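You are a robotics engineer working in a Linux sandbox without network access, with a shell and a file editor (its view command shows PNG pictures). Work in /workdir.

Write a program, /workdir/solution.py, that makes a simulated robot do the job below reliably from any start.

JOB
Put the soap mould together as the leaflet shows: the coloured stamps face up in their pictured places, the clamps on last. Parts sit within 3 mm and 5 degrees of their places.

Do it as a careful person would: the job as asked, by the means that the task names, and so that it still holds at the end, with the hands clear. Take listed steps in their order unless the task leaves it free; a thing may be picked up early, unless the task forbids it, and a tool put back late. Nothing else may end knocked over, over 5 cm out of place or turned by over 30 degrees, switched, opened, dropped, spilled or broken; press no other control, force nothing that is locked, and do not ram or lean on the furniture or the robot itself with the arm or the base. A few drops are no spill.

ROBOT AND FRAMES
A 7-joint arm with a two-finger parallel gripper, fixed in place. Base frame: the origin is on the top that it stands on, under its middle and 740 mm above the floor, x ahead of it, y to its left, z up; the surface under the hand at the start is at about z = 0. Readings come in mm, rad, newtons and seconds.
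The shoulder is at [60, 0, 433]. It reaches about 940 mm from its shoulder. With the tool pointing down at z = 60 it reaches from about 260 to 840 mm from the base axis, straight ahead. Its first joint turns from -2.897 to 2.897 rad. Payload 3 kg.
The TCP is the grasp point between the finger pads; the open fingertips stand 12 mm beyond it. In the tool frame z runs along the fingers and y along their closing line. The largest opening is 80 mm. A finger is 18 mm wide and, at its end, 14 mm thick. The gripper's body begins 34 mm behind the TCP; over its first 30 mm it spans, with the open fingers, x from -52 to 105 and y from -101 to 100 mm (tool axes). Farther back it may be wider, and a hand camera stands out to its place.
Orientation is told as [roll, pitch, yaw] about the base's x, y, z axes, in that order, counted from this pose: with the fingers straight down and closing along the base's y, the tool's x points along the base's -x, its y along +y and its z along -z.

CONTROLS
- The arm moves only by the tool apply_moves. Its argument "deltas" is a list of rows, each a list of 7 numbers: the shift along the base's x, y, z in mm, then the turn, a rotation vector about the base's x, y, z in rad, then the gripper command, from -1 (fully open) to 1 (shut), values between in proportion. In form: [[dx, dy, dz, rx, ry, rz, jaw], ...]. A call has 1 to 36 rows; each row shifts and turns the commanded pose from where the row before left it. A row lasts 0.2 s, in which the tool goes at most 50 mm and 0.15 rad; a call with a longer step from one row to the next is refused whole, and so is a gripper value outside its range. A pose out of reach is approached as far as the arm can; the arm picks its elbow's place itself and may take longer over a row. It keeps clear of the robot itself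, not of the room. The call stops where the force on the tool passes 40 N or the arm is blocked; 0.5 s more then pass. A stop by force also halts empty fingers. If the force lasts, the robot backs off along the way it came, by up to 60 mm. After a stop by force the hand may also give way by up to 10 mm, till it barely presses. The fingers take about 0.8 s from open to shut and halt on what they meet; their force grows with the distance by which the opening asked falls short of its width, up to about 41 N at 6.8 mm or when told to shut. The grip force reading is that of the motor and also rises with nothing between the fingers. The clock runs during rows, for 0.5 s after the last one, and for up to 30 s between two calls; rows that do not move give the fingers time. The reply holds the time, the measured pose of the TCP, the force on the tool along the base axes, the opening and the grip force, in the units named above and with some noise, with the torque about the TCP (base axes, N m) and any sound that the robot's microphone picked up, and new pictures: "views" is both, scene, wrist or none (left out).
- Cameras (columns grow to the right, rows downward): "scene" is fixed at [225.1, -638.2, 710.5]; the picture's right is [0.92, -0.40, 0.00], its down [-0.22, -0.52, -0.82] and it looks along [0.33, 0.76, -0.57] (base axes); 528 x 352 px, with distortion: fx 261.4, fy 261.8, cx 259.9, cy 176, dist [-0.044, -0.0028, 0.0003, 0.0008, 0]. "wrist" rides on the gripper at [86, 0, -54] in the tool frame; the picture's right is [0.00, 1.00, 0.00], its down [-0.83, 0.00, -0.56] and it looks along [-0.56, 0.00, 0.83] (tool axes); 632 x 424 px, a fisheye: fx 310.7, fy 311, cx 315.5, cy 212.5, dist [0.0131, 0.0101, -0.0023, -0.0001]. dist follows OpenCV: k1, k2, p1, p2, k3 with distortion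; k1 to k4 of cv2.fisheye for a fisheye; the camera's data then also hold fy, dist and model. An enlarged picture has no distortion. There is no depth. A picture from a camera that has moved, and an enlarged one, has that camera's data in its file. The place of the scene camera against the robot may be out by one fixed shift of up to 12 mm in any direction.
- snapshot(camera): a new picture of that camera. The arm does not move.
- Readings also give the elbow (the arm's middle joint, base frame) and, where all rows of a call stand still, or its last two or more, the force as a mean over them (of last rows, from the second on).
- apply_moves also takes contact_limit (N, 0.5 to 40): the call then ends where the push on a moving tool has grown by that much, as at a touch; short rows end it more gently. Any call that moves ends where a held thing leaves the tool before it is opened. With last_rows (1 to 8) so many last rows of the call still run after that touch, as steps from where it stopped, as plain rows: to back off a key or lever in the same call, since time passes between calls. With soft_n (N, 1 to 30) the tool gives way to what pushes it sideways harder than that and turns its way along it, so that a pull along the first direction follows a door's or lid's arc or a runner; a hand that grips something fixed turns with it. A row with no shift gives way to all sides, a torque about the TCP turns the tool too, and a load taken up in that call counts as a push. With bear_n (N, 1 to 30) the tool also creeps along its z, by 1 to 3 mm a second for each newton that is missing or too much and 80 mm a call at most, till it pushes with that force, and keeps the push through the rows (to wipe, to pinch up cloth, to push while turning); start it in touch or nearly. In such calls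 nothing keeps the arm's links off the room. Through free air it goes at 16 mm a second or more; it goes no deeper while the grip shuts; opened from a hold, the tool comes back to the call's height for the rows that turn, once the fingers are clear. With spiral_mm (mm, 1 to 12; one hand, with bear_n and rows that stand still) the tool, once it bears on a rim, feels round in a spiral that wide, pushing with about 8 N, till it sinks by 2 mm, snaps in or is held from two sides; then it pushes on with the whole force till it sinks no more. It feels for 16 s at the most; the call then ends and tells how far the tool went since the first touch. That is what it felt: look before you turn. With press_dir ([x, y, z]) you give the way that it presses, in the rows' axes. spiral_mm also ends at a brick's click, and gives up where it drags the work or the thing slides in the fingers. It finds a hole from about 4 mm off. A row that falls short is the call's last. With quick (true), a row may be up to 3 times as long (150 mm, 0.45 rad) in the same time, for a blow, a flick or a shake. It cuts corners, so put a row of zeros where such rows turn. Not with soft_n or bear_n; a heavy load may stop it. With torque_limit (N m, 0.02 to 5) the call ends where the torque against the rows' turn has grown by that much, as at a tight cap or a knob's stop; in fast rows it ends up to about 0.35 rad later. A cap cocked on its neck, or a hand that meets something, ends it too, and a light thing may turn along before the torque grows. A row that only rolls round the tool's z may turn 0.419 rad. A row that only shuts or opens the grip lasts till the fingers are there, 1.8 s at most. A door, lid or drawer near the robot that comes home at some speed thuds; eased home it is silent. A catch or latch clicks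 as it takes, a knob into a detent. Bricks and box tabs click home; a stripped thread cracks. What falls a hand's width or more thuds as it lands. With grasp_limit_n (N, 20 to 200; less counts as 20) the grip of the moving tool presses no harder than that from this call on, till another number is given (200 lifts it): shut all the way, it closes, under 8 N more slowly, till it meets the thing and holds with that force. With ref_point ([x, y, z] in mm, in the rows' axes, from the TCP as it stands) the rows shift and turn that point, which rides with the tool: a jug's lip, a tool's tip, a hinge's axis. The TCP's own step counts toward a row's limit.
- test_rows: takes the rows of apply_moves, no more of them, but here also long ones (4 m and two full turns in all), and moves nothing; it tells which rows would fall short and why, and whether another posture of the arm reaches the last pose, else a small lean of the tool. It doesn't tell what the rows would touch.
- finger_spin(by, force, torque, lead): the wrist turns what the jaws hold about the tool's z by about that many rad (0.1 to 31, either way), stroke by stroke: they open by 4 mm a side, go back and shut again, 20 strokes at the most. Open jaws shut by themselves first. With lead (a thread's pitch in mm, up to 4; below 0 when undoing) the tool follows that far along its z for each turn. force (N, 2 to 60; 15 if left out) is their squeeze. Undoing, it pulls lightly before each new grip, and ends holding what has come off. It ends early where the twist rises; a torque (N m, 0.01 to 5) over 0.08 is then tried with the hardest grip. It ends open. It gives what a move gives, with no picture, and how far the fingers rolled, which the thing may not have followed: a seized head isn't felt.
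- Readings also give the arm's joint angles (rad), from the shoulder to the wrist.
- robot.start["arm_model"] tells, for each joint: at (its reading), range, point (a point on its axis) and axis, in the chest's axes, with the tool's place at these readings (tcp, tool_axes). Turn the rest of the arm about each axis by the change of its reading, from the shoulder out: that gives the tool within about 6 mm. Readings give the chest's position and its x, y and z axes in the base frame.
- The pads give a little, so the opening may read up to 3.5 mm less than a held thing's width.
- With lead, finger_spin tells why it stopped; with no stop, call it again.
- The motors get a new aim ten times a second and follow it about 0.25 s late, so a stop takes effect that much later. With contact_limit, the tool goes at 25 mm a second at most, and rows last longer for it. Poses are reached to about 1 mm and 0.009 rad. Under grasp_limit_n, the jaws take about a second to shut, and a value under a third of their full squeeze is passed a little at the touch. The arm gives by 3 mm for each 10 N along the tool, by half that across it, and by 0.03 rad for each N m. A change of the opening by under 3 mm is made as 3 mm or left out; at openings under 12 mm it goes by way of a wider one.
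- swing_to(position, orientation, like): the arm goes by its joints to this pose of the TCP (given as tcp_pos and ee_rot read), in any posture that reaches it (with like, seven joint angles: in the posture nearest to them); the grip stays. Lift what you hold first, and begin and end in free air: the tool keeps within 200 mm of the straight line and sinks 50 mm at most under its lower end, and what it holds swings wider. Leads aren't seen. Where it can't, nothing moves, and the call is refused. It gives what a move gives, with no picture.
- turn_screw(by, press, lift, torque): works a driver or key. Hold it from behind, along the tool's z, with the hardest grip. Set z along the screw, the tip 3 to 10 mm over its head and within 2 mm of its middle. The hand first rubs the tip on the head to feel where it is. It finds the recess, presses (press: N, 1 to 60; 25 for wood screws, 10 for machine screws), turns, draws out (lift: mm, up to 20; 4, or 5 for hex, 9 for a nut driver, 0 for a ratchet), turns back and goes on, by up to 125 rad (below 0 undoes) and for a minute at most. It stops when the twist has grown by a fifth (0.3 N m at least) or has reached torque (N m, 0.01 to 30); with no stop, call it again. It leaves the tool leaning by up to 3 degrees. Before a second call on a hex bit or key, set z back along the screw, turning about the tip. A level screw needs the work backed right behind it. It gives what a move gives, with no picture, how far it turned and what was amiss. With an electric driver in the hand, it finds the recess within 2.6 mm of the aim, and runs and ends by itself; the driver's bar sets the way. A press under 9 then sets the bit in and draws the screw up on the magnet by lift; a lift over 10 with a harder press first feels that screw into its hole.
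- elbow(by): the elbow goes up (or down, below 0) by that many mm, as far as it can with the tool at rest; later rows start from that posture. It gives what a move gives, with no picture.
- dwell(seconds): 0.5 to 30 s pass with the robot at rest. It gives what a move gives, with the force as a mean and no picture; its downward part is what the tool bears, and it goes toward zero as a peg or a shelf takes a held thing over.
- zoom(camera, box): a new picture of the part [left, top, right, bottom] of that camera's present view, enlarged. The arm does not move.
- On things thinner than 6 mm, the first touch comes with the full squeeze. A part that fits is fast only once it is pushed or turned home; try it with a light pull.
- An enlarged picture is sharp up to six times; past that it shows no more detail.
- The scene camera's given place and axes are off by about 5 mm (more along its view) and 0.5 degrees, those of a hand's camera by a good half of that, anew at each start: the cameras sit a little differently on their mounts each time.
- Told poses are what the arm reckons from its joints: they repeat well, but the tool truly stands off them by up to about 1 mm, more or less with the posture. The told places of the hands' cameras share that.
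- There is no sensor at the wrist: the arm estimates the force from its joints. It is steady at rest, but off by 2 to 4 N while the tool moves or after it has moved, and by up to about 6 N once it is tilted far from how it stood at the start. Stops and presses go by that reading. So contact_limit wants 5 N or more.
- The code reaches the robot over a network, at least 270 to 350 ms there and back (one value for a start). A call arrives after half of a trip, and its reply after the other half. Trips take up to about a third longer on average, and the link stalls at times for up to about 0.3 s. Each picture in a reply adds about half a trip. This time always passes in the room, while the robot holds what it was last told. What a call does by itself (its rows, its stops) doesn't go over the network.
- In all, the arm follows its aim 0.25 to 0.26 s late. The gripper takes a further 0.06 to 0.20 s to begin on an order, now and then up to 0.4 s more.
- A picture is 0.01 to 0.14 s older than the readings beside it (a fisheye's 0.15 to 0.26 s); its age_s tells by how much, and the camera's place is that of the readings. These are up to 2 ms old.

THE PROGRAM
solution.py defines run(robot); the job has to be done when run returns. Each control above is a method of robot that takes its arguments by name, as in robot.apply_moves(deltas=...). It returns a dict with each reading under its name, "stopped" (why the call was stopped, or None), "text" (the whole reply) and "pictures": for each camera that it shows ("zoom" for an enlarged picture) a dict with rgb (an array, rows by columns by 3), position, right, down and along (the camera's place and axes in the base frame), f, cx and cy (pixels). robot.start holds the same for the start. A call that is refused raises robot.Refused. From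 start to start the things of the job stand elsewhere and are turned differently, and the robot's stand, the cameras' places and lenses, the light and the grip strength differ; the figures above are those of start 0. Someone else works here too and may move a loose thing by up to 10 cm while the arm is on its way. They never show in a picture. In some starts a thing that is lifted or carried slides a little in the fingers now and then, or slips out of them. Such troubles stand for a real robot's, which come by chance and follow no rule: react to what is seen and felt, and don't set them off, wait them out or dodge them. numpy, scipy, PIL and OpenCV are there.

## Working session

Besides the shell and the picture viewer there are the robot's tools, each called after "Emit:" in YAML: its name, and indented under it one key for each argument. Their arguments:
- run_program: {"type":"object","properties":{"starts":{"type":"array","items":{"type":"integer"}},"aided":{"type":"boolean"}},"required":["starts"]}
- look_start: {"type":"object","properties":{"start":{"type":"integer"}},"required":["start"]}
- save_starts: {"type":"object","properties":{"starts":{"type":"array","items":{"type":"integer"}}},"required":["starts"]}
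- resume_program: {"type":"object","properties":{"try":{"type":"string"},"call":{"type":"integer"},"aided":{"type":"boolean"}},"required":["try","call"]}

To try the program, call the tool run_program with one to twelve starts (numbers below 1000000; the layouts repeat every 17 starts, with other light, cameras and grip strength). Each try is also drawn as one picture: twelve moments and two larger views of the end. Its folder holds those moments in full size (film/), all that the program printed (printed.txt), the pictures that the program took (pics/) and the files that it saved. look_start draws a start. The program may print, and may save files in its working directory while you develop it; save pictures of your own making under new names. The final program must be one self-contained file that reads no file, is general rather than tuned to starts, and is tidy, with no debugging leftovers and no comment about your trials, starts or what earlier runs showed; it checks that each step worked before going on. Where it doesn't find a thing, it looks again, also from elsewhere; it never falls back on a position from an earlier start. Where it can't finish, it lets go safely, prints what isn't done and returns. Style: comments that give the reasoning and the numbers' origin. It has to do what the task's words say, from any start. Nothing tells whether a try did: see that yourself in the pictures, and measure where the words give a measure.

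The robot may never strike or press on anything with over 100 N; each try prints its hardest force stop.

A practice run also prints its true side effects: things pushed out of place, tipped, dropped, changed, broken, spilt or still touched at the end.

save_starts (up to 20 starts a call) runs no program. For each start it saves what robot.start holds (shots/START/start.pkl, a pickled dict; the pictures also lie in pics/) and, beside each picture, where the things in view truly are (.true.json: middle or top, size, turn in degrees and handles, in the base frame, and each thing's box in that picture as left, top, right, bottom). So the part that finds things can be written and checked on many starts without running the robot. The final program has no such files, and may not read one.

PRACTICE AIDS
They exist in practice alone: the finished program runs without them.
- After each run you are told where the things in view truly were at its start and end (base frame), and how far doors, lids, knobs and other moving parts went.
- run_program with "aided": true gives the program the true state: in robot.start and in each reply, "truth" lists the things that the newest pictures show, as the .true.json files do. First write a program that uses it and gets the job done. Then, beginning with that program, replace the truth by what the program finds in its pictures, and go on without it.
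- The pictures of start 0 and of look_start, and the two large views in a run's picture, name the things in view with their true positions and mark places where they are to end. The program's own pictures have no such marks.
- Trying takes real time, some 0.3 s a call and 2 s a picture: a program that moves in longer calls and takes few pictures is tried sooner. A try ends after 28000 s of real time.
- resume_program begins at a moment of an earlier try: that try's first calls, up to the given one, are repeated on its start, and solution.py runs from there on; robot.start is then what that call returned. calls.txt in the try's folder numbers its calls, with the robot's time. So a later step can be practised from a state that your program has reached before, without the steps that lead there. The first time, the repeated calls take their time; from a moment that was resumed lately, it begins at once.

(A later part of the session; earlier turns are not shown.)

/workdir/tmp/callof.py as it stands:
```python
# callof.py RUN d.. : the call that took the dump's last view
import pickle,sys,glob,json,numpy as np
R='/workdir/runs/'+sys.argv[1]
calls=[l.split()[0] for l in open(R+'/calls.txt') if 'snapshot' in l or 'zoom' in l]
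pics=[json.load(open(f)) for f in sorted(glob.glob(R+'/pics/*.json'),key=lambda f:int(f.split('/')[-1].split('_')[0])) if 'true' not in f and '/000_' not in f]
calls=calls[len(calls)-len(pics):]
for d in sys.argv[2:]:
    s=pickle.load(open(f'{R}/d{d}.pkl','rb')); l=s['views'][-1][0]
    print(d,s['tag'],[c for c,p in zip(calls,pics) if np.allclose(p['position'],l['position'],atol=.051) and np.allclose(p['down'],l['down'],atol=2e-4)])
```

View /workdir/runs/063_start190/film.png

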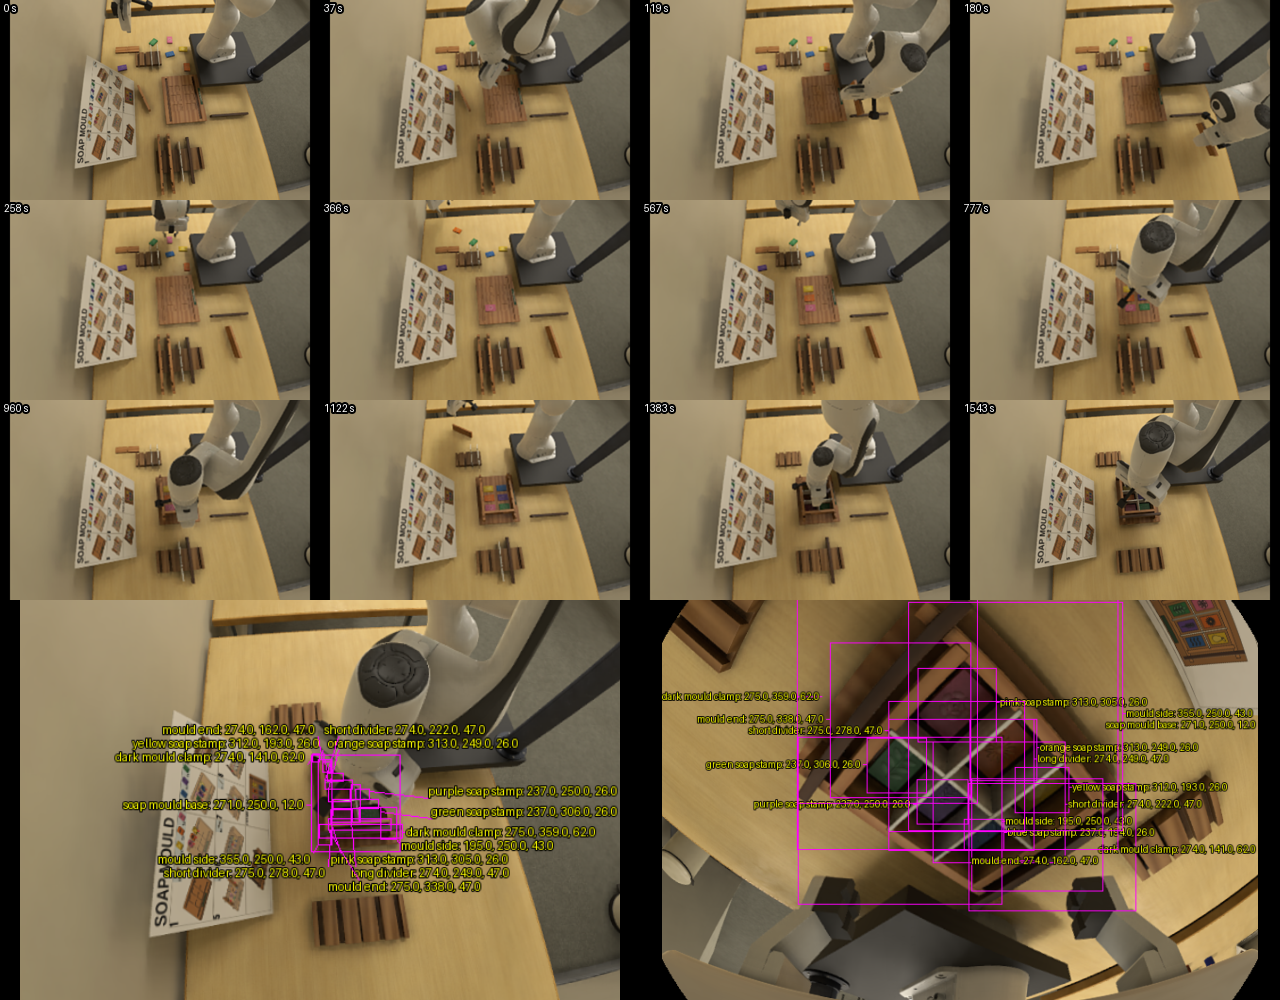

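```bash
cd /workdir && sed -n 660,680p runs/062_start1050/calls.txt | cut -c1-260; cat src/50_work.py; cat src/30_arm.py
```

```text
660 1630.9 s apply_moves
661 1633.0 s apply_moves
662 1634.7 s apply_moves
663 1636.4 s apply_moves
664 1638.3 s apply_moves
665 1642.3 s swing_to
666 1644.4 s swing_to
667 1644.7 s snapshot
668 1650.8 s apply_moves
669 1654.7 s apply_moves
670 1659.3 s apply_moves
671 1660.6 s apply_moves
672 1662.5 s apply_moves
673 1664.4 s apply_moves
674 1666.3 s apply_moves
675 1670.3 s swing_to
676 1670.8 s snapshot
677 1673.6 s swing_to
678 1674.0 s snapshot
679 1685.2 s swing_to
680 1687.3 s apply_moves


# ---------------------------------------------------------------- the hand and its eye

TOUCH = 9.0            # N: above the force reading's own wander, and too little to harm anything
PUSH = 20.0            # N: twice what the base weighs
SINK = .3              # mm a row while feeling for a touch
HOVER = 7.0            # mm between a held part and its seat's rim while both are measured
SURE = .45             # the least share of its edges that a part shows from close by


class Trouble(Exception):
    """A step did not work out; the part is tried afresh."""


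class Hand:
    """Looks, travels and keeps track of what the fingers hold."""

    def __init__(self, robot):
        self.robot, self.arm = robot, Arm(robot)
        self.camera, self.room = Camera(), Room()
        mount = inverse(self.arm.pose) @ View(robot.start['pictures']['wrist'], self.camera).told
        self.planner = Planner(self.arm.model, self.room, mount)
        self.held, self.grip = None, None
        self.way = None                  # the way out, while the hand is down among the things
        self.clues = []                  # (kind, colour, where to look) for things that were lost from sight
        self.held_at = None              # where the held part was last known to be in the fingers

    def _view(self, picture):
        # The fingers are drawn a little large, but not towards each other, where a held part's edges are.
        return View(picture, self.camera, (finger_boxes(self.arm.width + 7).grown(2) + HAND_BODY).at(self.arm.pose))

    def look(self):
        return self._view(NOTE(self.robot.snapshot(camera='wrist'))['pictures']['wrist'])

    def enlarge(self, view, points):
        """An enlarged picture of the part of the view that holds these points, by six times at most."""
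        height, width = view.rgb.shape[:2]
        pixels = view.project(points)
        half = np.clip(np.ptp(pixels, axis=0).max() / 2 + 14, width / 12, height / 2 - 1)
        middle = np.clip((pixels.min(0) + pixels.max(0)) / 2, half, np.array([width, height]) - half)
        box = [int(value) for value in (*(middle - half), *(middle + half))]
        return self._view(self.robot.zoom(camera='wrist', box=box)['pictures']['zoom'])

    def look_at(self, points, height, twists=(0, 180, 90, -90), aside=0):
        vantage = self.planner.vantage(points, height, twists, aside)
        if not vantage:
            raise Trouble('no place to look from')
        self.travel(*vantage)
        return self.look()

    def body(self):
        hand = hand_boxes(self.arm.width)
        return hand + self.held.shape.hull.at(self.held.local) if self.held else hand

    def travel(self, target, joints):
        """Swings to a pose in free air: directly, or else by way of higher ones."""
        arm = self.arm

        def aloft(tool):
            radius, bearing = polar(tool[:3, 3])
            high = pose(from_polar(np.clip(radius, 400, 600), bearing, 420), tool[:3, :3])
            return high, arm.model.solve(high)

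        self.withdraw()
        obstacles = self.planner.obstacles_aloft(self.held)
        # The robot refuses a long swing out of a cramped or flipped posture, but takes it in short parts.
        # Those keep to the way that was checked, so they need less room.
        for stride, floor, margin in ((7, 95, 12), (.5, 95, 12), (.5, 20, 5)):
            here, there = aloft(arm.pose), aloft(target)
            halfway = aloft(arm.model.forward((arm.joints + joints) / 2)[0])
            for via in ([], [halfway], [there], [here], [here, halfway, there]):
                stops = via + [(target, joints)]
                postures = [arm.joints] + [posture for _, posture in stops]
                if all(posture is not None for posture in postures) and all(
                        self.planner.swing_is_clear(a, b, self.body(), obstacles, floor, margin) for a, b in zip(postures, postures[1:])):
                    with contextlib.suppress(self.robot.Refused):
                        for stop in stops:
                            self.check(arm.swing(*stop, stride))
                        return
                    LOG('  refused', stride, arm.joints, stop[1], arm.pose[:3, 3], stop[0][:3, 3])
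            up = shifted(arm.aim, [0, 0, max(0, 300 - arm.aim[2, 3])])
            out = pose([*aloft(up)[0][:2, 3], up[2, 3]], up[:3, :3])
            for path in ([up, out], [out]):
                steps = [step for a, b in zip([arm.aim] + path, path) for step in between(a, b, 20)]
                if all(self.body().at(step).gap(obstacles, 6) > 5 for step in steps):
                    arm.move(*path)
                    self.check()
                    break
        raise Trouble('no clear way')

    def check(self, stopped=None):
        """Raises the trouble, if the last move was stopped or has lost what the fingers held."""
        part, here = self.held, self.arm.pose[:3, 3]
        if part and self.arm.width < self.grip.width - min(4, self.grip.width / 2):
            self.held = None
            self.forget(part)
            if np.linalg.norm((here - self.held_at)[:2]) > 150:
                self.clues += [(part.kind, part.colour, spot) for spot in (self.held_at, (self.held_at + here) / 2)]
            self.arm.set_opening(self.grip.width + 2 * ROOM_TO_LEAVE)
            raise Trouble(f'the {part.name} slipped out')
        self.held_at = here
        if stopped:
            raise Trouble(stopped)

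    def forget(self, part):
        self.clues.append((part.kind, part.colour, part.pose[:3, 3]))
        part.ride(None)
        self.room.things, self.room.forgotten = self.room.without(part), self.room.forgotten[-5:] + [part]

    def descend(self, way):
        """Comes down a way from free air to its last corner, ready to stop at anything unforeseen."""
        self.way = way
        stopped = self.arm.move(*way.poses[:0:-1], step=14, contact_limit=PUSH)
        if stopped:
            self.room.unseen += Boxes(self.arm.pose[:3, 3], np.eye(3), [30, 30, 100])
        self.check(stopped)

    def withdraw(self):
        """Goes straight up from wherever the hand is, and on along the way out."""
        way, self.way = self.way, None
        if way:
            rise = way.poses[1][2, 3] - self.arm.aim[2, 3]
            if rise > 1:
                self.check(self.arm.move(shifted(self.arm.aim, [0, 0, rise]), step=9))
            self.check(self.arm.move(*[stop for stop in way.poses[2:] if stop[2, 3] > self.arm.aim[2, 3] - 8]))

    def settle_on(self, target):
        """The arm ignores turns under half a degree, so it comes to the pose from a wider turn and from above."""
        aside = pose(target[:3, 3] + [0, 0, 4], turn(2, 1.5 * DEG) @ target[:3, :3])
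        self.check(self.arm.move(aside, aside, target, target, step=12))

    def feel_down(self, tool, sway=.65, lever=np.inf):
        """Sinks slowly to the pose, circling about it, till something bears.  Returns why it was stopped, or None.

        The arm ignores steps under 1 mm: only with a step sideways does it sink by less, and so touch softly.
        Wider circles, and turns that move the end of a lever as much, find a groove that is not quite where it was seen.
        """
        heights = np.arange(self.arm.aim[2, 3] - tool[2, 3], 0, -SINK)
        angles = np.arange(len(heights)) * 2 * math.asin(min(.6 / sway, .9))
        circles = [pose(tool[:3, 3] + [sway * math.cos(angle), sway * math.sin(angle), height],
                        turn(2, sway / lever * math.sin(.6 * angle)) @ tool[:3, :3]) for angle, height in zip(angles, heights)]
        stopped = self.arm.follow(circles + [tool], contact_limit=TOUCH)
        self.check()
        return stopped
# ---------------------------------------------------------------- the arm

TOOL_DOWN = np.diag([-1.0, 1.0, -1.0])     # the tool's axes at roll = pitch = yaw = 0
FULL_OPENING = 80.0
SHOULDER = np.array([60.0, 0.0, 433.0])
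JOINT_MARGIN = 0.04                        # rad kept from every joint's stop
ROLL_MARGIN = 0.15                         # the robot does not work round the last joint's stop as this model does


def tool_pose(position, yaw, pitch):
    """At pitch 0 the camera looks along the yaw and 56 degrees down; more pitch steepens its view."""
    return pose(position, turn(2, yaw) @ turn(1, pitch) @ TOOL_DOWN)


def between(start, end, step):
    """Evenly spaced poses on the straight way, the start left out.  A row of the robot's may turn by 0.15 rad."""
    shift = end[:3, 3] - start[:3, 3]
    spin = to_rotvec(end[:3, :3] @ start[:3, :3].T)
    count = max(1, math.ceil(np.linalg.norm(shift) / step), math.ceil(np.linalg.norm(spin) / .14))
    return [pose(start[:3, 3] + shift * part, from_rotvec(spin * part) @ start[:3, :3])
            for part in np.arange(1, count + 1) / count]


def polar(position):
    """Distance and bearing from the first joint's axis."""
    x, y = position[0] - SHOULDER[0], position[1] - SHOULDER[1]
    return math.hypot(x, y), math.atan2(y, x)


def from_polar(radius, bearing, height):
    return np.array([SHOULDER[0] + radius * math.cos(bearing), SHOULDER[1] + radius * math.sin(bearing), height])


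class Kinematics:
    """The arm's model, to choose postures and to tell what is within reach."""

    def __init__(self, start):
        model = start['arm_model']
        chest = pose(start['chest position'], np.array(start['chest axes']).T)
        self.at, self.range = np.array(model['at']), np.array(model['range'])
        self.points = apply(chest, model['point'])
        self.axes = unit(np.array(model['axis']) @ chest[:3, :3].T)
        left, _, right = np.linalg.svd(np.array(model['tool_axes']).T)
        self.tool = chest @ pose(model['tcp'], left @ right)

    def forward(self, joints):
        """The tool's pose, and a point on each joint's axis with that axis."""
        frame, points, axes = np.eye(4), [], []
        for point, axis, angle in zip(self.points, self.axes, joints - self.at):
            points.append(frame[:3, :3] @ point + frame[:3, 3])
            axes.append(frame[:3, :3] @ axis)
            rotation = from_rotvec(axis * angle)
            frame = frame @ pose(point - rotation @ point, rotation)
        return frame @ self.tool, np.array(points), np.array(axes)

    def forearm(self, joints):
        """A box round the forearm and the wrist, which bulges by 135 mm to one side."""
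        _, points, axes = self.forward(joints)
        along, across = axes[4] * np.sign(axes[4] @ (points[4] - points[3])), axes[5]
        return Boxes.spanning((-380, 60, -60, 135, -60, 60)).at(pose(points[4], np.c_[along, across, np.cross(along, across)]))

    def solve(self, tool, guess=None):
        """Joint angles for the pose with the elbow up, or None if it is out of reach."""
        if guess is None:
            bearing = polar(apply(tool, [0, 0, -200]))[1]
            heading = tool[:3, 1]
            twist = wrap(math.atan2(-heading[0], heading[1]) - bearing - 45 * DEG) + 45 * DEG
            guess = [bearing, .4, 0, 2.0, 0, .8, -twist]
        joints = np.array(guess, float)
        low, high = self.range.T + [[JOINT_MARGIN], [-JOINT_MARGIN]]
        for _ in range(40):
            now, points, axes = self.forward(joints)
            # 200 mm is the tool's length: it makes turns comparable with shifts.
            miss = np.r_[tool[:3, 3] - now[:3, 3], 200 * to_rotvec(tool[:3, :3] @ now[:3, :3].T)]
            if np.linalg.norm(miss) < .5:
                return joints if low[6] + ROLL_MARGIN < joints[6] < high[6] - ROLL_MARGIN else None
            slope = np.c_[np.cross(axes, now[:3, 3] - points), 200 * axes].T
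            # The third and fifth joints take the arm out of its upright plane: they are used sparingly.
            ease = np.array([1, 1, .1, 1, .3, 1, 1])
            for _ in range(2):
                step = ease * (slope.T @ np.linalg.solve((slope * ease) @ slope.T + 30 * np.eye(6), miss))
                ease[((joints <= low) & (step < 0)) | ((joints >= high) & (step > 0))] = 0
            moved = np.clip(joints + step * min(1, .5 / abs(step).max()), low, high)
            if abs(moved - joints).max() < 2e-4:
                break
            joints = moved
        return None


class Arm:
    """Moves the tool through absolute poses and keeps the latest readings."""

    def __init__(self, robot):
        self.robot = robot
        self.model = Kinematics(robot.start)
        self.opening = FULL_OPENING          # as asked; the reading is self.width
        self._note(robot.start)
        self.aim = self.pose

    def _note(self, reply):
        self.reply = reply
        NOTE(reply)
        self.pose = pose(reply['tcp_pos'], Rotation.from_euler('xyz', reply['ee_rot']).as_matrix() @ TOOL_DOWN)
        self.width = reply['width']
        self.joints = np.array(reply['joint angles'])

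    def _rows(self, poses, start):
        jaw = 1 - 2 * self.opening / FULL_OPENING
        return [[*map(float, b[:3, 3] - a[:3, 3]), *map(float, to_rotvec(b[:3, :3] @ a[:3, :3].T)), float(jaw)]
                for a, b in zip([start] + poses, poses)]

    def follow(self, poses, **options):
        """Goes through the poses, one a row.  Returns why it was stopped, or None."""
        for first in range(0, len(poses), 36):
            chunk = poses[first:first + 36]
            self._note(self.robot.apply_moves(deltas=self._rows(chunk, self.aim), **options))
            self.aim = chunk[-1]
            miss = twist_between(self.aim, self.pose)
            short = np.linalg.norm(miss[:3]) > 6 or np.linalg.norm(miss[3:]) > 3 * DEG
            why = self.reply['stopped'] or (short and 'the arm fell short')
            if why:
                self.aim = self.pose
                return why
        return None

    def move(self, *targets, step=25.0, **options):
        """Straight from each pose to the next, `step` mm a row."""
        return self.follow([row for a, b in zip((self.aim,) + targets, targets) for row in between(a, b, step)], **options)

    def swing(self, target, joints, stride):
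        """Goes by the joints to the posture, in parts of so many rad at most.  Returns why it was stopped, or None."""
        start, count = self.joints, math.ceil(abs(joints - self.joints).max() / stride + 1e-9)
        for k in range(1, count + 1):
            posture = start + (joints - start) * k / count
            tool = target if k == count else self.model.forward(posture)[0]
            angles = Rotation.from_matrix(tool[:3, :3] @ TOOL_DOWN).as_euler('xyz')
            self._note(self.robot.swing_to(position=tool[:3, 3].tolist(), orientation=angles.tolist(), like=posture.tolist()))
            self.aim = self.pose if self.reply['stopped'] else tool
            if self.reply['stopped']:
                return self.reply['stopped']
        return None

    def set_opening(self, opening):
        self.opening = float(np.clip(opening, 0, FULL_OPENING))
        self.follow([self.aim] * 3)
```

```bash
cd /workdir && cat src/40_plan.py
```

```text
# ---------------------------------------------------------------- planning grips and ways

TRAVEL_Z = 175.0               # a held part then passes well over the mould and the rests, which are under 80 mm high
FREE_AIR = 25.0                # mm all round the hand where a swing begins or ends
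ROOM_TO_TAKE, ROOM_TO_LEAVE = 9.0, 2.5      # mm between each open finger and the part; seated stamps stand 20 mm apart
# Where it is cramped, the hand makes do with less: (what that costs, mm round the hand, mm beside the part).
CLEARANCES = ((0, 5, ROOM_TO_TAKE), (1.5, 3, 6), (4, 1, 4))
EFFORT = 40                    # so many grips without a way out are tried before the hand makes do with less room
BLADE_GAP, BLADE_HEIGHT = 8.0, 3.0          # mm that a blade keeps from a thing while it slides in, and from the table


def hand_boxes(opening):
    return finger_boxes(opening) + HAND_BODY + CAMERA_BOX


def lowest(boxes):
    return (boxes.centre[:, 2] - (abs(boxes.axes[:, 2]) * boxes.half).sum(1)).min()


def highest(boxes):
    return (boxes.centre[:, 2] + (abs(boxes.axes[:, 2]) * boxes.half).sum(1)).max(initial=0)


class Grip:
    """The tool's pose in a part's frame, the width between the pads, how deep they reach, and how awkward it is."""

    def __init__(self, tool, width, bite, cost=0.0):
        self.tool, self.width, self.bite, self.cost = tool, width, bite, cost


@functools.lru_cache(None)
def grips_for(kind):
    """All grips, with their tool poses and costs.  The fingers come over any face, leaning about their closing line."""
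    size, grips, axes = SHAPES[kind].size, [], np.eye(3)
    for close, over in itertools.permutations(range(3), 2):
        if size[close] > FULL_OPENING - 2 * ROOM_TO_TAKE:
            continue
        along = 3 - close - over
        most = max(size[along] / 2 - 8, 0)
        offsets = [s * d for d in (0, 10, 20, 35, 55, 75, 100) if d <= most for s in ((1, -1) if d else (1,))]
        bites = [d for d in (3.2, 5, 6, 10, 14, 20) if d < size[over] and (d > 4 or size[over] < 5)]
        for face, side, lean, offset, bite in itertools.product(
                (1, -1), (1, -1), np.arange(-40, 41, 10) * DEG, offsets, bites):
            z, y = -face * axes[over], side * axes[close]
            x = np.cross(y, z)
            reach = 12 * math.cos(lean) + 9 * abs(math.sin(lean))        # from the TCP to the pad's deepest corner
            tool = pose(offset * axes[along] - (size[over] / 2 - bite + reach) * z - 6 * math.sin(lean) * x,
                        np.c_[x, y, z] @ turn(1, lean))
            # Its weight twists a part out of a grip that is off its middle, shallow or on a pad's corner.
            cost = (abs(offset) / (8 + .2 * most)) ** 1.3 + 12 / bite + (lean / (25 * DEG)) ** 2 + size[close] / 30
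            # Only the near end shows how far along itself a plain plank sits in the fingers.
            if kind not in ('stamp', 'side') and abs(apply(tool, CAMERA_BOX.centre[0])[0]) < size[0] / 2 + 17:
                cost += 3
            grips.append(Grip(tool, size[close], bite, cost))
    return grips, np.array([grip.tool for grip in grips]), np.array([grip.cost for grip in grips])


class Way:
    """Tool poses from a working pose out into free air, and the arm's posture at the last."""

    def __init__(self, poses, joints):
        self.poses, self.joints = poses, joints


class Target:
    """Where a part is to go: into a place, turned as one of its seats, or (without a place) on to the table.

    A plank that serves as a blade goes on from there by the level shifts of a stroke.
    """

    def __init__(self, seat, place=None, stroke=(), cost=0.0):
        self.seat, self.place, self.stroke, self.cost = seat, place, stroke, cost
        self.depth, self.drop = (place.rims[0], max(place.drop, 0)) if place else (0, 0)

    @property
    def pose(self):
        return self.place.holder.pose @ self.seat if self.place else self.seat


def targets_in(place):
    return [Target(seat, place) for seat in place.seats]


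class Plan:
    def __init__(self, part, grip, opening, target, fetch, cost):
        self.part, self.grip, self.opening, self.target, self.fetch, self.cost = part, grip, opening, target, fetch, cost


class Planner:
    def __init__(self, model, room, mount):
        self.model, self.room, self.mount = model, room, mount      # mount: the camera in the tool's frame

    def obstacles(self, *left_out):
        return boxes_of(self.room.without(*left_out)) + ROBOT + self.room.walls

    def obstacles_aloft(self, held=None):
        """An empty hand may be looking for something; it keeps off where that last stood, and 10 mm more in case it leans."""
        latest = {} if held else {thing.name: thing for thing in self.room.lost()}
        return self.obstacles(held) + boxes_of(thing for thing in latest.values() if lowest(thing.hull) < 10).grown(10)

    def arm_is_clear(self, joints):
        """Only the leaflet and the walls are tall enough to meet the arm."""
        return self.model.forearm(joints).gap(boxes_of(self.room.all('leaflet')) + self.room.walls, 11) > 10

    def can_swing_to(self, joints, lean):
        """The robot swings only to postures whose elbow leans little, and not as far round as its pole, 2.5 rad to the left."""
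        return joints is not None and abs(joints[2]) < lean and joints[0] < 2.05 and self.arm_is_clear(joints)

    @staticmethod
    def fits(hand, tool, obstacles, margin):
        placed = hand.at(tool)
        return lowest(placed) > .6 and placed.gap(obstacles, margin + 1) > margin

    def way_out(self, tool, hand, load, rise, obstacles, margin):
        """Rises by at least `rise`, then goes on into free air at the travel height: upright if it can, else aslant."""
        joints = self.model.solve(tool)
        if joints is None or not self.arm_is_clear(joints):
            return None
        body, bearing = hand + load, polar(tool[:3, 3])[1]
        # The load has to get over the other things, and the empty hand over the load as it stands.
        climb = np.array([0, 0, max(TRAVEL_Z - tool[2, 3], 125 - lowest(body.at(tool)), rise + 20,
                                    highest(load.at(tool)) + FREE_AIR - lowest(hand.at(tool)))])
        asides = [turn(2, bearing + angle * DEG) @ [length, 0, 0] for length in (70, 140) for angle in (0, 180, -50, 50, -100, 100)]
        for first, aside, level in ([(rise + 20, aside, 0) for aside in [np.zeros(3)] + asides[:2]]
                                    + [(rise, aside, level) for level in (0, .6) for aside in asides]):
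            up = np.array([0, 0, min(first, climb[2] - 10)])
            poses = [tool] + [shifted(tool, offset) for offset in [up] + [up + level * aside] * (level > 0) + [climb + aside]]
            if body.at(poses[-1]).gap(obstacles, FREE_AIR + 1) < FREE_AIR:
                continue
            steps = [p for a, b in zip(poses, poses[1:]) for p in between(a, b, 20)]
            if not all(self.fits(hand, p, obstacles, margin) for p in steps):
                continue
            if not all(load.at(p).gap(obstacles, 1) > .5 for p in steps if p[2, 3] - tool[2, 3] >= rise):
                continue
            posture = joints
            for step in steps[1::2] + poses[-1:]:
                posture = None if posture is None else self.model.solve(step, posture)
            plain = None if posture is None else self.model.solve(poses[-1])
            if self.can_swing_to(plain, .4):
                return Way(poses, plain)
        return None

    def bring(self, part, grip, target, obstacles, slack=None):
        """The way out from the target, along which the part is brought.

        A plan keeps room for a grip that comes out otherwise.  A grip that is had needs none, but may let go higher by a slack.
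        """
        hand, high = hand_boxes(grip.width + 2 * ROOM_TO_LEAVE), target.drop + (slack or 0)
        tool = shifted(target.pose @ grip.tool, [0, 0, high])
        margin = .5 if target.place or slack is not None else 4 if target.stroke else 10
        stops = [shifted(tool, shift) for shift in target.stroke]
        steps = [step for a, b in zip([tool] + stops, stops) for step in between(a, b, 25)]
        if (not all(self.fits(hand, step, obstacles, margin) for step in stops + [tool] + steps)
                or any(self.model.solve(stop) is None for stop in stops)):
            return None
        return self.way_out(tool, hand, part.shape.boxes.at(inverse(grip.tool)),
                            max(target.depth + 8 - high, grip.bite + 5), obstacles, margin)

    def plan(self, part, targets, refused=(), closing=None):
        """The handiest grip that takes the part from where it is to one of the targets, or None.

        If the fingers are round the part already, `closing` gives their closing line in its frame.
        """
        grips, tools, costs = grips_for(part.kind)
        obstacles, rise, ranked = self.obstacles(part), self.rise_for(part), []
        for n, target in enumerate(targets):
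            ends = [frame @ tools for frame in (part.pose, target.pose)]
            # The tool points down more than sideways, and its fingers close about level.
            good = np.all([(end[:, 2, 2] < -.3) & (abs(end[:, 2, 1]) < .5) for end in ends], 0)
            good &= closing is None or tools[:, :3, 1] @ closing > .9
            if target.place and on_end(target.pose):        # the camera has to look down past a part on end to see its slot
                good &= (ends[1] @ self.mount)[:, 2, 2] < -.7
            total = costs + target.cost + sum(self._strain(end) for end in ends)
            for grip in refused:        # grips like one that has failed come last
                total += 4 * (abs(tools - grip.tool) < [.2, .2, .2, 12]).all((1, 2))
            ranked += [(total[k], k, n) for k in np.flatnonzero(good)]
        ranked.sort()
        hopeless = set()
        for loss, margin, beside in CLEARANCES:
            fetches, tried = {}, 0
            for cost, k, n in ranked:
                grip, target = grips[k], targets[n]
                if (k, n) in hopeless or fetches.get(k, True) is None:
                    continue
                hand, tool = hand_boxes(grip.width + 2 * beside), part.pose @ grip.tool
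                if (not self.fits(hand, tool, obstacles, margin) or self.model.solve(tool) is None
                        or part.shape.hull.at(inverse(grip.tool)).gap(HAND_BODY + CAMERA_BOX, 6) < 5):
                    fetches[k] = None
                elif not self.bring(part, grip, target, obstacles):
                    hopeless.add((k, n))
                else:
                    fetches[k] = self.way_out(tool, hand, part.shape.boxes.at(inverse(grip.tool)),
                                              max(rise, grip.bite + 5), obstacles, margin)
                    if fetches[k]:
                        return Plan(part, grip, grip.width + 2 * beside, target, fetches[k], cost + loss)
                    tried += 1
                    if tried > EFFORT:
                        break
        return None

    def slides(self, thing, lengths, step):
        """The level shifts, of these lengths and `step` apart from the thing's own axes, by which it can slide without meeting anything."""
        obstacles = self.obstacles(thing)
        least = min(thing.hull.gap(obstacles, 9), 8) - .5
        for bearing in yaw_of(thing.pose) + np.arange(0, 360, step) * DEG:
            for length in range(5, max(lengths) + 1, 5):
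                shift = turn(2, bearing) @ [length, 0, 0]
                moved = thing.hull.at(pose(shift))
                # It may brush along what it lies beside at up to 2 degrees.
                if moved.gap(obstacles, 9) < least - length / 30 or inside(self.room.outline, moved.centre[0]) < 60:
                    break
                if length in lengths:
                    yield shift

    def strokes(self, blade, thing, shifts):
        """Targets from which a plank on its edge can slide in behind the thing, and push it by one of the (cost, shift)."""
        obstacles, hull, size, targets = self.obstacles(blade, thing), blade.shape.hull, blade.shape.size, []
        upright = turn(0, math.pi * (blade.pose[2, 2] < 0))
        for (cost, shift), side, share in itertools.product(shifts, (1, -1), (0, .4, .8, 1)):
            ahead = unit(shift)
            along = side * np.cross(ahead, [0, 0, 1])
            behind = (thing.shape.corners() @ thing.pose[:3, :3].T @ ahead).max() + size[1] / 2 + BLADE_GAP
            # The thing stays 20 mm from the blade's tip, so that it does not roll off round it.
            middle = thing.pose[:3, 3] - behind * ahead + share * (size[0] / 2 - 20) * along
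            start = pose([*middle[:2], size[2] / 2 + BLADE_HEIGHT], turn(2, math.atan2(along[1], along[0])) @ upright)
            entries = (shifted(start, out * along) for out in range(0, 260, 10))
            entry = next((entry for entry in entries if hull.at(entry).gap(UNDER_PLATE) > 8), None)
            end = shifted(start, shift + BLADE_GAP * ahead)
            if entry is not None and all(hull.at(step).gap(obstacles, 6) > 5
                                         for step in [entry] + between(entry, start, 60) + between(start, end, 15)):
                stroke = [stop[:3, 3] - entry[:3, 3] for stop in (start, end)]
                targets += [Target(entry @ pose(rotation=half), stroke=stroke, cost=cost + share) for half in HALF_TURNS[::3]]
        return targets

    def shove(self, thing, shifts):
        """The handiest way in for the shut fingers to push the thing by one of the (cost, shift), and their pose at the end; or None.

        The fingertips go just over the table, or else over what the thing leans on.
        """
        obstacles, hand, trials = self.obstacles(thing), hand_boxes(0), []
        for (cost, shift), twist, pitch, roll, tips in itertools.product(
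                shifts, range(0, 360, 30), range(-30, 31, 15), (0, 15, -15), (1.5, max(1.5, highest(thing.hull) - 6))):
            tool = tool_pose(thing.pose[:3, 3], math.atan2(shift[1], shift[0]) + twist * DEG, pitch * DEG)
            tool = nudged(tool, [0, 0, 0, roll * DEG, 0, 0])
            tool[2, 3] += tips - lowest(hand.at(tool))
            # A finger's corner would turn the thing more than a face does.
            trials.append((cost + self._strain(tool[None])[0] + tips / 10 + (twist % 90 > 0), tool, shift))
        for _, tool, shift in sorted(trials, key=lambda trial: trial[0]):
            ahead = unit(shift)
            starts = (shifted(tool, -back * ahead) for back in itertools.count(0, 3))
            start = next(start for start in starts if hand.at(start).gap(thing.hull) > BLADE_GAP)
            end = shifted(start, shift + BLADE_GAP * ahead)
            steps = [start] + between(start, end, 15)
            if (all(self.fits(hand, step, obstacles, 2) for step in steps) and self.model.solve(end) is not None
                    and any(hand.at(step).gap(thing.hull, 0) < -2 for step in steps)):
                way = self.way_out(start, hand, Boxes(), highest(thing.hull) + 5, obstacles + thing.hull, 2)
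                if way:
                    return way, end
        return None

    def openness(self, thing, shift):
        """How much room the hand would have round the thing: it wants 70 mm from the robot's plate and 30 from the rest.

        Beyond 620 mm from the robot it can hardly lean any more.
        """
        moved = thing.hull.at(pose(shift))
        return (moved.gap(UNDER_PLATE, 70) + moved.gap(boxes_of(self.room.without(thing)), 30)
                - max(0, polar(moved.centre[0])[0] - 620) / 4)

    def free_spots(self, part, rotations, shun=SHOULDER, cost=0):
        """Targets on the emptiest handy patch of the table, away from a point to shun, for the part turned in these ways."""
        obstacles = self.obstacles(part) + self.room.unseen + boxes_of(self.room.lost())
        # What stands on end needs room to fall, and most of all towards the table's edge.
        need = max(part.shape.size[0] * (1 + abs(rotations[0][2, 0])) / 2 + 30, 125)

        def worth(spot):
            gap = min(Boxes([*spot[:2], 40], np.eye(3), [1, 1, 60]).gap(obstacles, need),
                      2 * inside(self.room.outline, spot) - need, np.linalg.norm(spot[:2] - shun[:2]) - 200)
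            return gap - abs(polar(spot)[0] - 480) / 20 - np.linalg.norm(spot[:2] - part.pose[:2, 3]) / 100

        spot = max((from_polar(radius, bearing * DEG, 0) for radius in range(330, 700, 45) for bearing in range(-110, 111, 5)),
                   key=worth)
        return [Target(pose(spot + [0, 0, abs(rotation[2]) @ part.shape.size / 2],
                            turn(2, polar(spot)[1] + quarter * math.pi / 2) @ rotation), cost=cost)
                for rotation in rotations for quarter in range(4)]

    def resting_places(self, part, rotations):
        """Targets where the part stays as it is put.

        A divider on its edge does so only in a slot.  A plank on its end topples from 3 or 4 degrees, so it is safer in one.
        """
        size, up = part.shape.size, abs(rotations[0][2])
        thin, tall = size[1] < THIN and up[1] < .5, up @ size > 100
        seats = [(rest, pose((0, y, SLOT_FLOOR - 10 + up @ size / 2), half @ rotation))
                 for rest in self.room.things for y, thickness in SLOTS.get(rest.kind, ()) if thickness == size[1] and (thin or tall)
                 for rotation in rotations for half in HALF_TURNS[::3]]
        targets = [Target(seat, Place(rest, part.kind, [seat], rims=((SLOT_DEPTH,), .5))) for rest, seat in seats
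                   if part.shape.hull.at(rest.pose @ seat).gap(self.obstacles(part, rest), 9) > 8]
        return targets + ([] if thin else self.free_spots(part, rotations, cost=tall * size[0] / 25))

    def vantage(self, points, height, twists, aside):
        """A reachable tool pose and posture from which the camera sees the points from about so far up and aside."""
        middle = points.mean(0)
        radius, bearing = polar(middle)
        obstacles, screens = self.obstacles_aloft(), boxes_of(self.room.all('leaflet')) + ROBOT
        trials = []
        for (rank, twist), pitch, out, back, up in itertools.product(
                enumerate(twists), (25, 12, 38, 0, -15), (0, 60, -60, 120, -120, 200, -200), (0, 50, 100), (0, 60, 140)):
            tool = tool_pose((0, 0, 0), bearing + twist * DEG, pitch * DEG)
            eye = (from_polar(radius + out, bearing, middle[2] + height + up)
                   - turn(2, bearing + twist * DEG) @ [aside + back, 0, 0])
            tool[:3, 3] = eye - tool[:3, :3] @ self.mount[:3, 3]
            x, y, z = apply(inverse(tool @ self.mount), points).T
            # The picture reaches 39 degrees up; from 15 degrees down the fingers are in it.
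            seen = (abs(np.arctan2(x, z)) < 50 * DEG) & (abs(np.arctan2(y, z) + 10 * DEG) < 26 * DEG)
            cost = math.hypot(out, aside + back, height + up) / 40 + 12 * (1 - seen.mean()) + .5 * rank + abs(pitch - 20) / 60
            trials.append((cost + self._strain(tool[None])[0] / 2, tool, eye))
        best = None
        for cost, tool, eye in sorted(trials, key=lambda trial: trial[0])[:400]:
            if best and cost > best[0]:
                break
            cost += 12 * screens.hide(eye, points).mean()
            body = hand_boxes(FULL_OPENING).at(tool)
            if (not best or cost < best[0]) and lowest(body) > 125 and body.gap(obstacles, 31) > 30:
                joints = self.model.solve(tool)
                if self.can_swing_to(joints, .5):
                    best = cost, tool, joints
        return best and best[1:]

    def swing_is_clear(self, start, end, body, obstacles, floor, margin):
        """Follows the straight way between two postures."""
        for part in np.linspace(0, 1, 3 + int(abs(end - start).max() / .08))[1:-1]:
            joints = start + part * (end - start)
            placed = body.at(self.model.forward(joints)[0])
            if lowest(placed) < floor or placed.gap(obstacles, margin + 1) < margin or not self.arm_is_clear(joints):
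                return False
        return True

    @staticmethod
    def _strain(tools):
        """What it costs the arm to hold the tool so.

        It likes its wrist 300 to 730 mm out, the last joint off its stops and the tool within 50 degrees of upright.
        """
        wrist = tools[:, :2, 3] - 250 * tools[:, :2, 2] - SHOULDER[:2]
        radius = np.linalg.norm(wrist, axis=1)
        twist = wrap(np.arctan2(-tools[:, 0, 1], tools[:, 1, 1]) - np.arctan2(wrist[:, 1], wrist[:, 0]) - 45 * DEG)
        return (np.maximum(0, 300 - radius) / 25 + np.maximum(0, radius - 730) / 15
                + np.maximum(0, abs(twist) - 145 * DEG) / (10 * DEG)
                + 3 * (1 + tools[:, 2, 2]) + 30 * np.maximum(0, tools[:, 2, 2] + .64) ** 2)

    def rise_for(self, part):
        """How far the part must go straight up to be clear of what it stands in or beside."""
        near = [thing for thing in self.room.without(part) if thing.kind != 'leaflet' and part.hull.gap(thing.hull, 9) < 4]
        return max([0] + [highest(thing.hull) - lowest(part.hull) for thing in near]) + 6
```

```bash
cd /workdir && grep -n -i "force\|STOP\|stopped" runs/062_start1050/log.txt | cut -c1-260 | head -20; tail -5 runs/062_start1050/printed.txt | cut -c1-300; cat src/95_debug.py
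```

```text
330:  STOP stopped in row 1: the force on the tool passed its limit at 40 N (the readings are from af [  59.6 -442.6   13.6]
long divider: the long divider cannot be reached
long divider: the long divider cannot be reached
long divider: the long divider cannot be reached
long divider: the long divider cannot be reached
Not done: long divider, short divider, short divider, clamp, clamp


np.set_printoptions(precision=1,suppress=True,linewidth=170)
_L=[]; VERBOSE=0
def LOG(*a):
    _L.append(' '.join(str(x) for x in a)); open('log.txt','a').write(_L[-1]+'\n')
_print=print
def print(*a):
    LOG('!!',*a); _print(str(' '.join(map(str,a)))[:110])
def TW(a,b): return twist_between(a,b)*[1,1,1,57.3,57.3,57.3]
_N=[0]
def SAVE(view,probes,k=1.5):
    im=cv2.resize(view.rgb,None,fx=k,fy=k,interpolation=cv2.INTER_CUBIC)
    for p in probes:
        if p.view is view:
            for q,a in zip(view.project(apply(p.thing.pose,p.points)),p.agreed):
                cv2.circle(im,tuple(int(round(((x+.5)*k-.5)*8)) for x in q),8,(0,255,0) if a>.25 else (255,0,0),-1,cv2.LINE_AA,3)
    _N[0]+=1; cv2.imwrite(f'm{_N[0]}.jpg',im[...,::-1]); _L and open('log.txt','a').write(f'[m{_N[0]}]')
import pickle
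_D=[0]
def DUMP(tag,a,*views):
    T=a.room.things; _D[0]+=1
    pickle.dump(dict(tag=tag,things=[(t.kind,t.colour,t.pose,None if t.carrier is None else 'base' if t.carrier is a.base else 'arm') for t in T],
        places=[T.index(p.part) if p.part in T else -1 for p in a.places],offset=a.camera.offset,table=a.camera.table,pose=a.arm.pose,aim=a.arm.aim,way=a.way and vars(a.way),width=a.arm.width,
        joints=a.arm.joints,grip=a.grip and dict(vars(a.grip)),outline=a.room.outline,walls=vars(a.room.walls),start={k:v for k,v in a.robot.start.items() if k!='pictures'},mount=a.planner.mount,
        views=[({**v.lens,'rgb':cv2.imencode('.png',v.rgb)[1]},vars(v.screen)) for v in views]),open(f'd{_D[0]}.pkl','wb'))
    open('log.txt','a').write(f'[d{_D[0]}]')
_T=[None]
def NOTE(r):
    if r.get('truth') and r.get('pictures'): _T[0]=r['truth']
    if 'thud' in r.get('text','') or r.get('sound'): LOG('  SOUND',r.get('sound'),r['t'])
    if r.get('stopped') and 'as much as was asked' not in r['stopped']: LOG('  STOP',r['stopped'][:90],np.array(r['tcp_pos']))
    return r
def TRUE(a,part):
    c=[t for t in _T[0] or [] if part.name.split()[0] in t['name'].replace('mould ','').replace('dark ','') or part.kind in t['name'] and not part.colour]
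    if c:
        t=min(c,key=lambda t:np.linalg.norm(t['centre']-part.pose[:3,3])); d=(t['centre']-part.pose[:3,3])@part.pose[:3,:3]
        LOG('    true-est',d,f"tilt {t.get('tilt',0)} est {np.degrees(np.arccos(min(1,abs(part.pose[2,2])))):.1f}")
```

```bash
cd /workdir && sed -n 312,340p runs/062_start1050/log.txt | cut -c1-220; ls runs/062_start1050 | grep -v "^m\|^d" 
```

```text
  plan 5.9 aside [-11.   12.2   0. ] lean 10 bite 3.2
[d108]  near 0.81 [ 0.  -0.3 -1.1 -1.1  0.1  0.4]
  width 44.8
[d109]  held 0.74 [-0.  -0.3 -0.7 -0.  -0.2 -0.2]
    true-est [ 0.1 -0.3  1.1] tilt 90 est 89.8
[d110]  inspect 0.56 [508.1 119.9   2. ] up [0. 1. 0.] [-1.2 -0.   0.1 -0.2 -0.1  0.1]
    true-est [ 0.9 -0.   0.1] tilt 90 est 89.8
  shove long divider [406.6  92.9  13.5] [443.4 102.7  13.5] [ 0.  0. -1.]
  pushed [36.6  9.8  1.1] [-0.2, 0.3, -0.9] None
[d111]  inspect 0.69 [534.7 127.    2. ] up [0. 1. 0.] [-2.4  0.   0.  -0.9  0.   0.1]
    true-est [ 0.3 -0.   0.1] tilt 90 est 88.8
[d112]  inspect 0.58 [705.  104.7   6.3] up [-0.  1. -0.] [-0.1 -0.1  0.5  0.4  0.  -0.2]
    true-est [ 0.3 -0.3  0.1] tilt 90 est 90.0
  borrow clamp 3.1 [-21.    9.4   0. ] [  60. -465.    6.]
[d113]  near 0.79 [-0.1  0.1 -0.9 -0.  -0.1  0.1]
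  width 26.9
[d114]  held 0.88 [ 0.9 -0.3 -1.4 -0.2 -0.2 -0.2]
    true-est [-0.  -0.6  1.2] tilt 90 est 89.7
  STOP stopped in row 1: the force on the tool passed its limit at 40 N (the readings are from af [  59.6 -442.6   13.6]
[d115]  inspect 0.67 [534.8 127.1   2.4] up [0. 1. 0.] [ 0.6  0.5  0.  -0.3  0.2 -0.1]
    true-est [ 0.1 -0.4  0.1] tilt 90 est 89.1
  shove long divider [433.4 100.1  13.5] [470.1 109.8  13.5] [ 0.  0. -1.]
  pushed [36.4  9.8 -0.2] [0.4, -1.1, -0.5] None
[d116]  inspect 0.72 [561.2 134.    2. ] up [0. 1. 0.] [-2.5 -0.4  0.2 -1.3  0.3  0.2]
    true-est [ 0.8 -0.   0.2] tilt 90 est 87.8
!! long divider: the long divider cannot be reached
[d117]  inspect 0.67 [561.  133.9   2. ] up [-0.  1.  0.] [-0.2  0.  -0.   1.4 -0.1 -0.3]
    true-est [ 1.  -0.   0.2] tilt 90 est 89.2
!! long divider: the long divider cannot be reached
calls.txt
film
film.png
log.txt
pics
printed.txt
solution.py
```

```bash
cd /workdir && sed -n 272,312p runs/062_start1050/log.txt | cut -c1-170; cat tmp/live.py; cat tmp/dev.py | head -60; python3 tmp/callof.py 062_start1050 98
```

```text
!! long divider: the long divider slipped out
[d94][d95]  inspect 0.73 [ 858.1 -149.8   23.1] up [-0.  1.  0.] [-0.5  1.3  0.6 -1.   0.1 -0.7]
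    true-est [ 0.9 -1.1 -0.1] tilt 90 est 89.7
  plan 7.1 aside [-22.1  13.2   0. ] lean 19 bite 3.2
[d96]  near 0.86 [ 1.5 -1.3 -1.   0.4 -0.2  0.5]
  width 44.8
[d97]  held 0.79 [ 0.   0.7 -0.9 -0.3 -0.4 -0. ]
    true-est [ 0.  -0.4  0.8] tilt 90 est 89.6
[d98]  inspect 0.80 [510.3 120.1   2. ] up [-0.  1.  0.] [ 0.2 -0.   0.3 -0.6  0.4 -0.1]
    true-est [-0.3 -0.   0.7] tilt 90 est 89.4
[d99]  inspect 0.74 [696.4 100.   14.1] up [-0.  0.  1.] [ -0.2  -0.9  -0.2  -0.2  -0.3 180. ]
    true-est [-0.1 -0.4 -0.1] tilt 0 est 0.1
  borrow clamp 1.9 [-21.    0.    7.4] [  60. -465.   14.]
[d100]  near 0.81 [ 0.7  0.5 -0.2 -0.  -0.1 -0.1]
  width 11.9
  INJECT clamp [696.   99.7 110.5]
  SOUND None 1274.0
!! long divider: the clamp slipped out
[d101][d102]  inspect 0.80 [510.5 120.1   2. ] up [-0.  1. -0.] [-1.   2.5  1.8  0.6  0.4 -0.7]
    true-est [-0.2 -0.   0.4] tilt 90 est 89.9
  shove long divider [538.5  18.9  13.5] [528.4  55.5  13.5] [ 0.  0. -1.]
  pushed [-10.4  36.6   0.8] [0.9, -0.5, -0.5] None
[d103]  inspect 0.74 [502.8 147.6   2. ] up [-0.  1. -0.] [-1.4 -0.   0.1 -0.   0.3  0.1]
    true-est [-0.9  0.   1. ] tilt 90 est 90.0
  shove long divider [531.2  46.6  13.5] [520.9  83.1  13.5] [ 0.  0. -1.]
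  pushed [-10.1  37.    0.5] [0.0, -1.3, -0.6] None
[d104]  inspect 0.77 [494.7 175.5   2. ] up [ 0.  1. -0.] [-1.4 -0.  -0.4 -0.   0.5  0.1]
    true-est [-0.6  0.   0.1] tilt 90 est 90.0
  shove long divider [524.1  74.7  13.5] [513.5 111.2  13.5] [ 0.  0. -1.]
  pushed [-10.   36.8   0.5] [1.1, -0.6, -2.1] None
[d105]  inspect 0.52 [487.4 203.5   2. ] up [0. 1. 0.] [-1.2  0.   0.2 -0.1  0.4 -0. ]
    true-est [-0.4  0.  -0.5] tilt 90 est 89.9
  shove long divider [527.6 215.6  13.5] [491.2 204.7  13.5] [ 0.  0. -1.]
  pushed [-36.9 -11.3   0.5] [2.4, -0.9, -1.1] None
[d106]  inspect 0.67 [459.9 195.1   2.2] up [-0.  1.  0.] [-0.   0.2  1.8 -0.   0.2 -0.2]
    true-est [-0.1 -0.2  0.1] tilt 90 est 89.9
  shove long divider [500.1 207.3  13.5] [463.7 196.3  13.5] [ 0.  0. -1.]
  pushed [-35.8 -11.    1. ] [0.2, -1.5, -0.3] None
[d107]  inspect 0.60 [433.5 187.2   2.8] up [-0.  1. -0.] [ 0.2  0.6  1.9  1.4 -0.  -0.1]
    true-est [-0.3 -0.8  0.5] tilt 90 est 88.7
  plan 5.9 aside [-11.   12.2   0. ] lean 10 bite 3.2
# live(robot,'RUN/dN') -> an Assembler in the dumped state, for resume_program jobs
def live(robot,path):
    s=pickle.load(open('/workdir/runs/'+path+'.pkl','rb')); robot.start={**s['start'],**robot.start}
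    a=Assembler(robot); a.camera.offset=s['offset']; a.camera.table=s['table']; a.room.outline=s['outline']; a.room.walls=Boxes(**s['walls'])
    T=a.room.things=[Thing(k,p,c) for k,c,p,_ in s['things']]
    if not a.room.all('base'):
        head,n=path.rsplit('/d',1)
        for e in range(int(n),0,-1):
            b=[t for t in pickle.load(open(f'/workdir/runs/{head}/d{e}.pkl','rb'))['things'] if t[0]=='base']
            if b: T.append(Thing('base',b[0][2])); break
    k=T.index(a.room.all('base')[0]); a.base.pose=T[k].pose; T[k]=a.base
    if s['places'][0]>=0 and astray(T[s['places'][0]],min(targets_in(a.places[0]),key=lambda t:astray(T[s['places'][0]],t)))>20: a.base.pose=a.base.pose@pose((0,2*MOULD_Y,0),turn(2,math.pi))
    for t,(_,_,_,c) in zip(T,s['things']):
        if c: t.ride(a.base if c=='base' else a.arm)
        if c=='arm': a.held=t; a.arm.opening=0; a.held_at=a.arm.pose[:3,3]
    for p,i in zip(a.places,s['places']): p.part=T[i] if i>=0 else None; p.tried=p.part and min(targets_in(p),key=lambda t:astray(p.part,t))
    if s['grip']: a.grip=Grip.__new__(Grip); vars(a.grip).update(s['grip'])
    if not a.held: a.arm.opening=a.arm.width
    if 'aim' in s: a.arm.aim=s['aim']; a.way=s['way'] and Way(**s['way'])
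    return a
def live_any(robot,paths):
    return live(robot,min(paths,key=lambda p:np.linalg.norm(pickle.load(open('/workdir/runs/'+p+'.pkl','rb'))['pose'][:3,3]-robot.start['tcp_pos'])))
def go_on(a):
    done=[k for k,st in enumerate(a.steps) if all(p.part for p in st)]
    ok=all(a.work_through(a.places[:a.places.index(st[-1])+1]) for st in a.steps[done[-1] if done else 0:])
    a.release(); print('done',ok,[p.name for p in a.places if not p.part])
import glob,json,sys,time,pickle,os
exec(compile(''.join(open(f).read() for f in sorted(glob.glob('/workdir/src/*.py'))),'/workdir/tmp/all.py','exec'))
open('/workdir/tmp/all.py','w').write(''.join(open(f).read() for f in sorted(glob.glob('/workdir/src/*.py'))))
print=_print; LOG=print
np.set_printoptions(precision=2,suppress=True,linewidth=170)
def loadpic(path):
    path=path.replace('.png','')
    d=json.load(open(path+'.json')); d={k:(np.array(v) if isinstance(v,list) else v) for k,v in d.items()}
    d['rgb']=cv2.imread(path+'.png')[...,::-1].copy(); return d
def draw(view,probes,k=1):
    im=cv2.resize(view.rgb,None,fx=k,fy=k,interpolation=cv2.INTER_CUBIC)
    for p in probes:
        if p.view is view:
            for q,a in zip(view.project(apply(p.thing.pose,p.points)),p.agreed):
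                cv2.circle(im,tuple(int(round(((x+.5)*k-.5)*8)) for x in q),8,(0,255,0) if a>.25 else (255,0,0),-1,cv2.LINE_AA,3)
    return im
def savemont(ims,cols,path='/workdir/tmp/a.png'):
    H=max(a.shape[0] for a in ims); W=max(a.shape[1] for a in ims)
    ims=[cv2.copyMakeBorder(a,0,H-a.shape[0],0,W-a.shape[1],0) for a in ims]
    while len(ims)%cols: ims.append(ims[0]*0)
    cv2.imwrite(path,np.vstack([np.hstack(ims[i:i+cols]) for i in range(0,len(ims),cols)])[...,::-1])
def show(T): return f'{T[:3,3]} rpy {np.degrees(Rotation.from_matrix(T[:3,:3]).as_euler("xyz"))}'
CT=pose([86,0,-54],np.array([[0,1,0],[-.8272,0,-.5619],[-.5619,0,.8272]]).T)
def mkview(f,cam,w=80):
    v=View(loadpic(f),cam); v.screen=(finger_boxes(w).grown(2)+HAND_BODY).at(v.told@inverse(CT)); return v
def dims(things,views,U,others=(),reach=1.8,pix=False):
    "joint linear solve for plane offsets (symmetric in x)"
    probes=[]
    for t in things:
        bl=boxes_of(o for o in (*things,*others) if o is not t)
        probes+=[p for p in (EdgeProbe(t,v,bl,reach) for v in views) if p.count]
    idx={id(u.owner):6*n for n,u in enumerate(U)}; N=6*len(U); keys={}; ent=[]; r0=0; rows=[]
    for p in probes:
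        w=apply(p.thing.pose,p.points); b=np.zeros((p.count,N)); v=p.view
        for o,f,s in((p.thing,p.thing.pose,1),(v.camera,v.frame,-1),(v,v.told@v.error,-1)):
            if id(o) in idx: b[:,idx[id(o)]:idx[id(o)]+6]=s*p.jacobian(f,w)
        rows.append(b); sl=p.slope@p.thing.pose[:3,:3]; E=p.thing.shape.edge_ends[p.edge]
        for i in range(p.count):
            for k in range(3):
                if E[i,0,k]==E[i,1,k]:
                    c=E[i,0,k]; sg=np.sign(c) if k==0 else 1
                    ent.append((r0+i,keys.setdefault((p.thing.kind,'xyz'[k],round(c*sg,2)),len(keys)),sl[i,k]*sg))
            if pix and v.lens.get('model'):
                for k in range(2): ent.append((r0+i,keys.setdefault(('pix','uv'[k],0),len(keys)),p.normal[i,k]))
        r0+=p.count
    J=np.zeros((r0,N+len(keys))); J[:,:N]=np.concatenate(rows)
    for r,c,v in ent: J[r,N+c]+=v
    off,st=(np.concatenate(x) for x in zip(*(p.peaks() for p in probes)))
    sc=np.concatenate([p.scale for p in probes]); sh=np.concatenate([p.share for p in probes]); nz=np.hypot(.35,.12*sc)
    K=np.r_[np.concatenate([u.sigma for u in U])**-2.,np.ones(len(keys))*2]; x=np.zeros(J.shape[1])
    dr=np.r_[np.concatenate([twist_between(u.prior,u.value) for u in U]),np.zeros(len(keys))]
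    for g in np.geomspace(reach/1.5,.15,15):
        bel=st*np.exp(-.5*((off-(J@x)[:,None])/np.hypot(g*sc,nz)[:,None])**2); b=bel.argmax(1)[:,None]
        w=np.take_along_axis(bel,b,1)[:,0]*sh/nz**2; tg=np.take_along_axis(off,b,1)[:,0]
        x=np.linalg.solve(J.T@(w[:,None]*J)+np.diag(K),J.T@(w*tg)-K*dr)
    last=None
    for k in sorted(keys):
        if k[:2]!=last: print('\n',*k[:2],end=': '); last=k[:2]
        print(f'{k[2]}>{k[2]+x[N+keys[k]]:.2f}',end=' ')
    print()
98 examine ['527']
```

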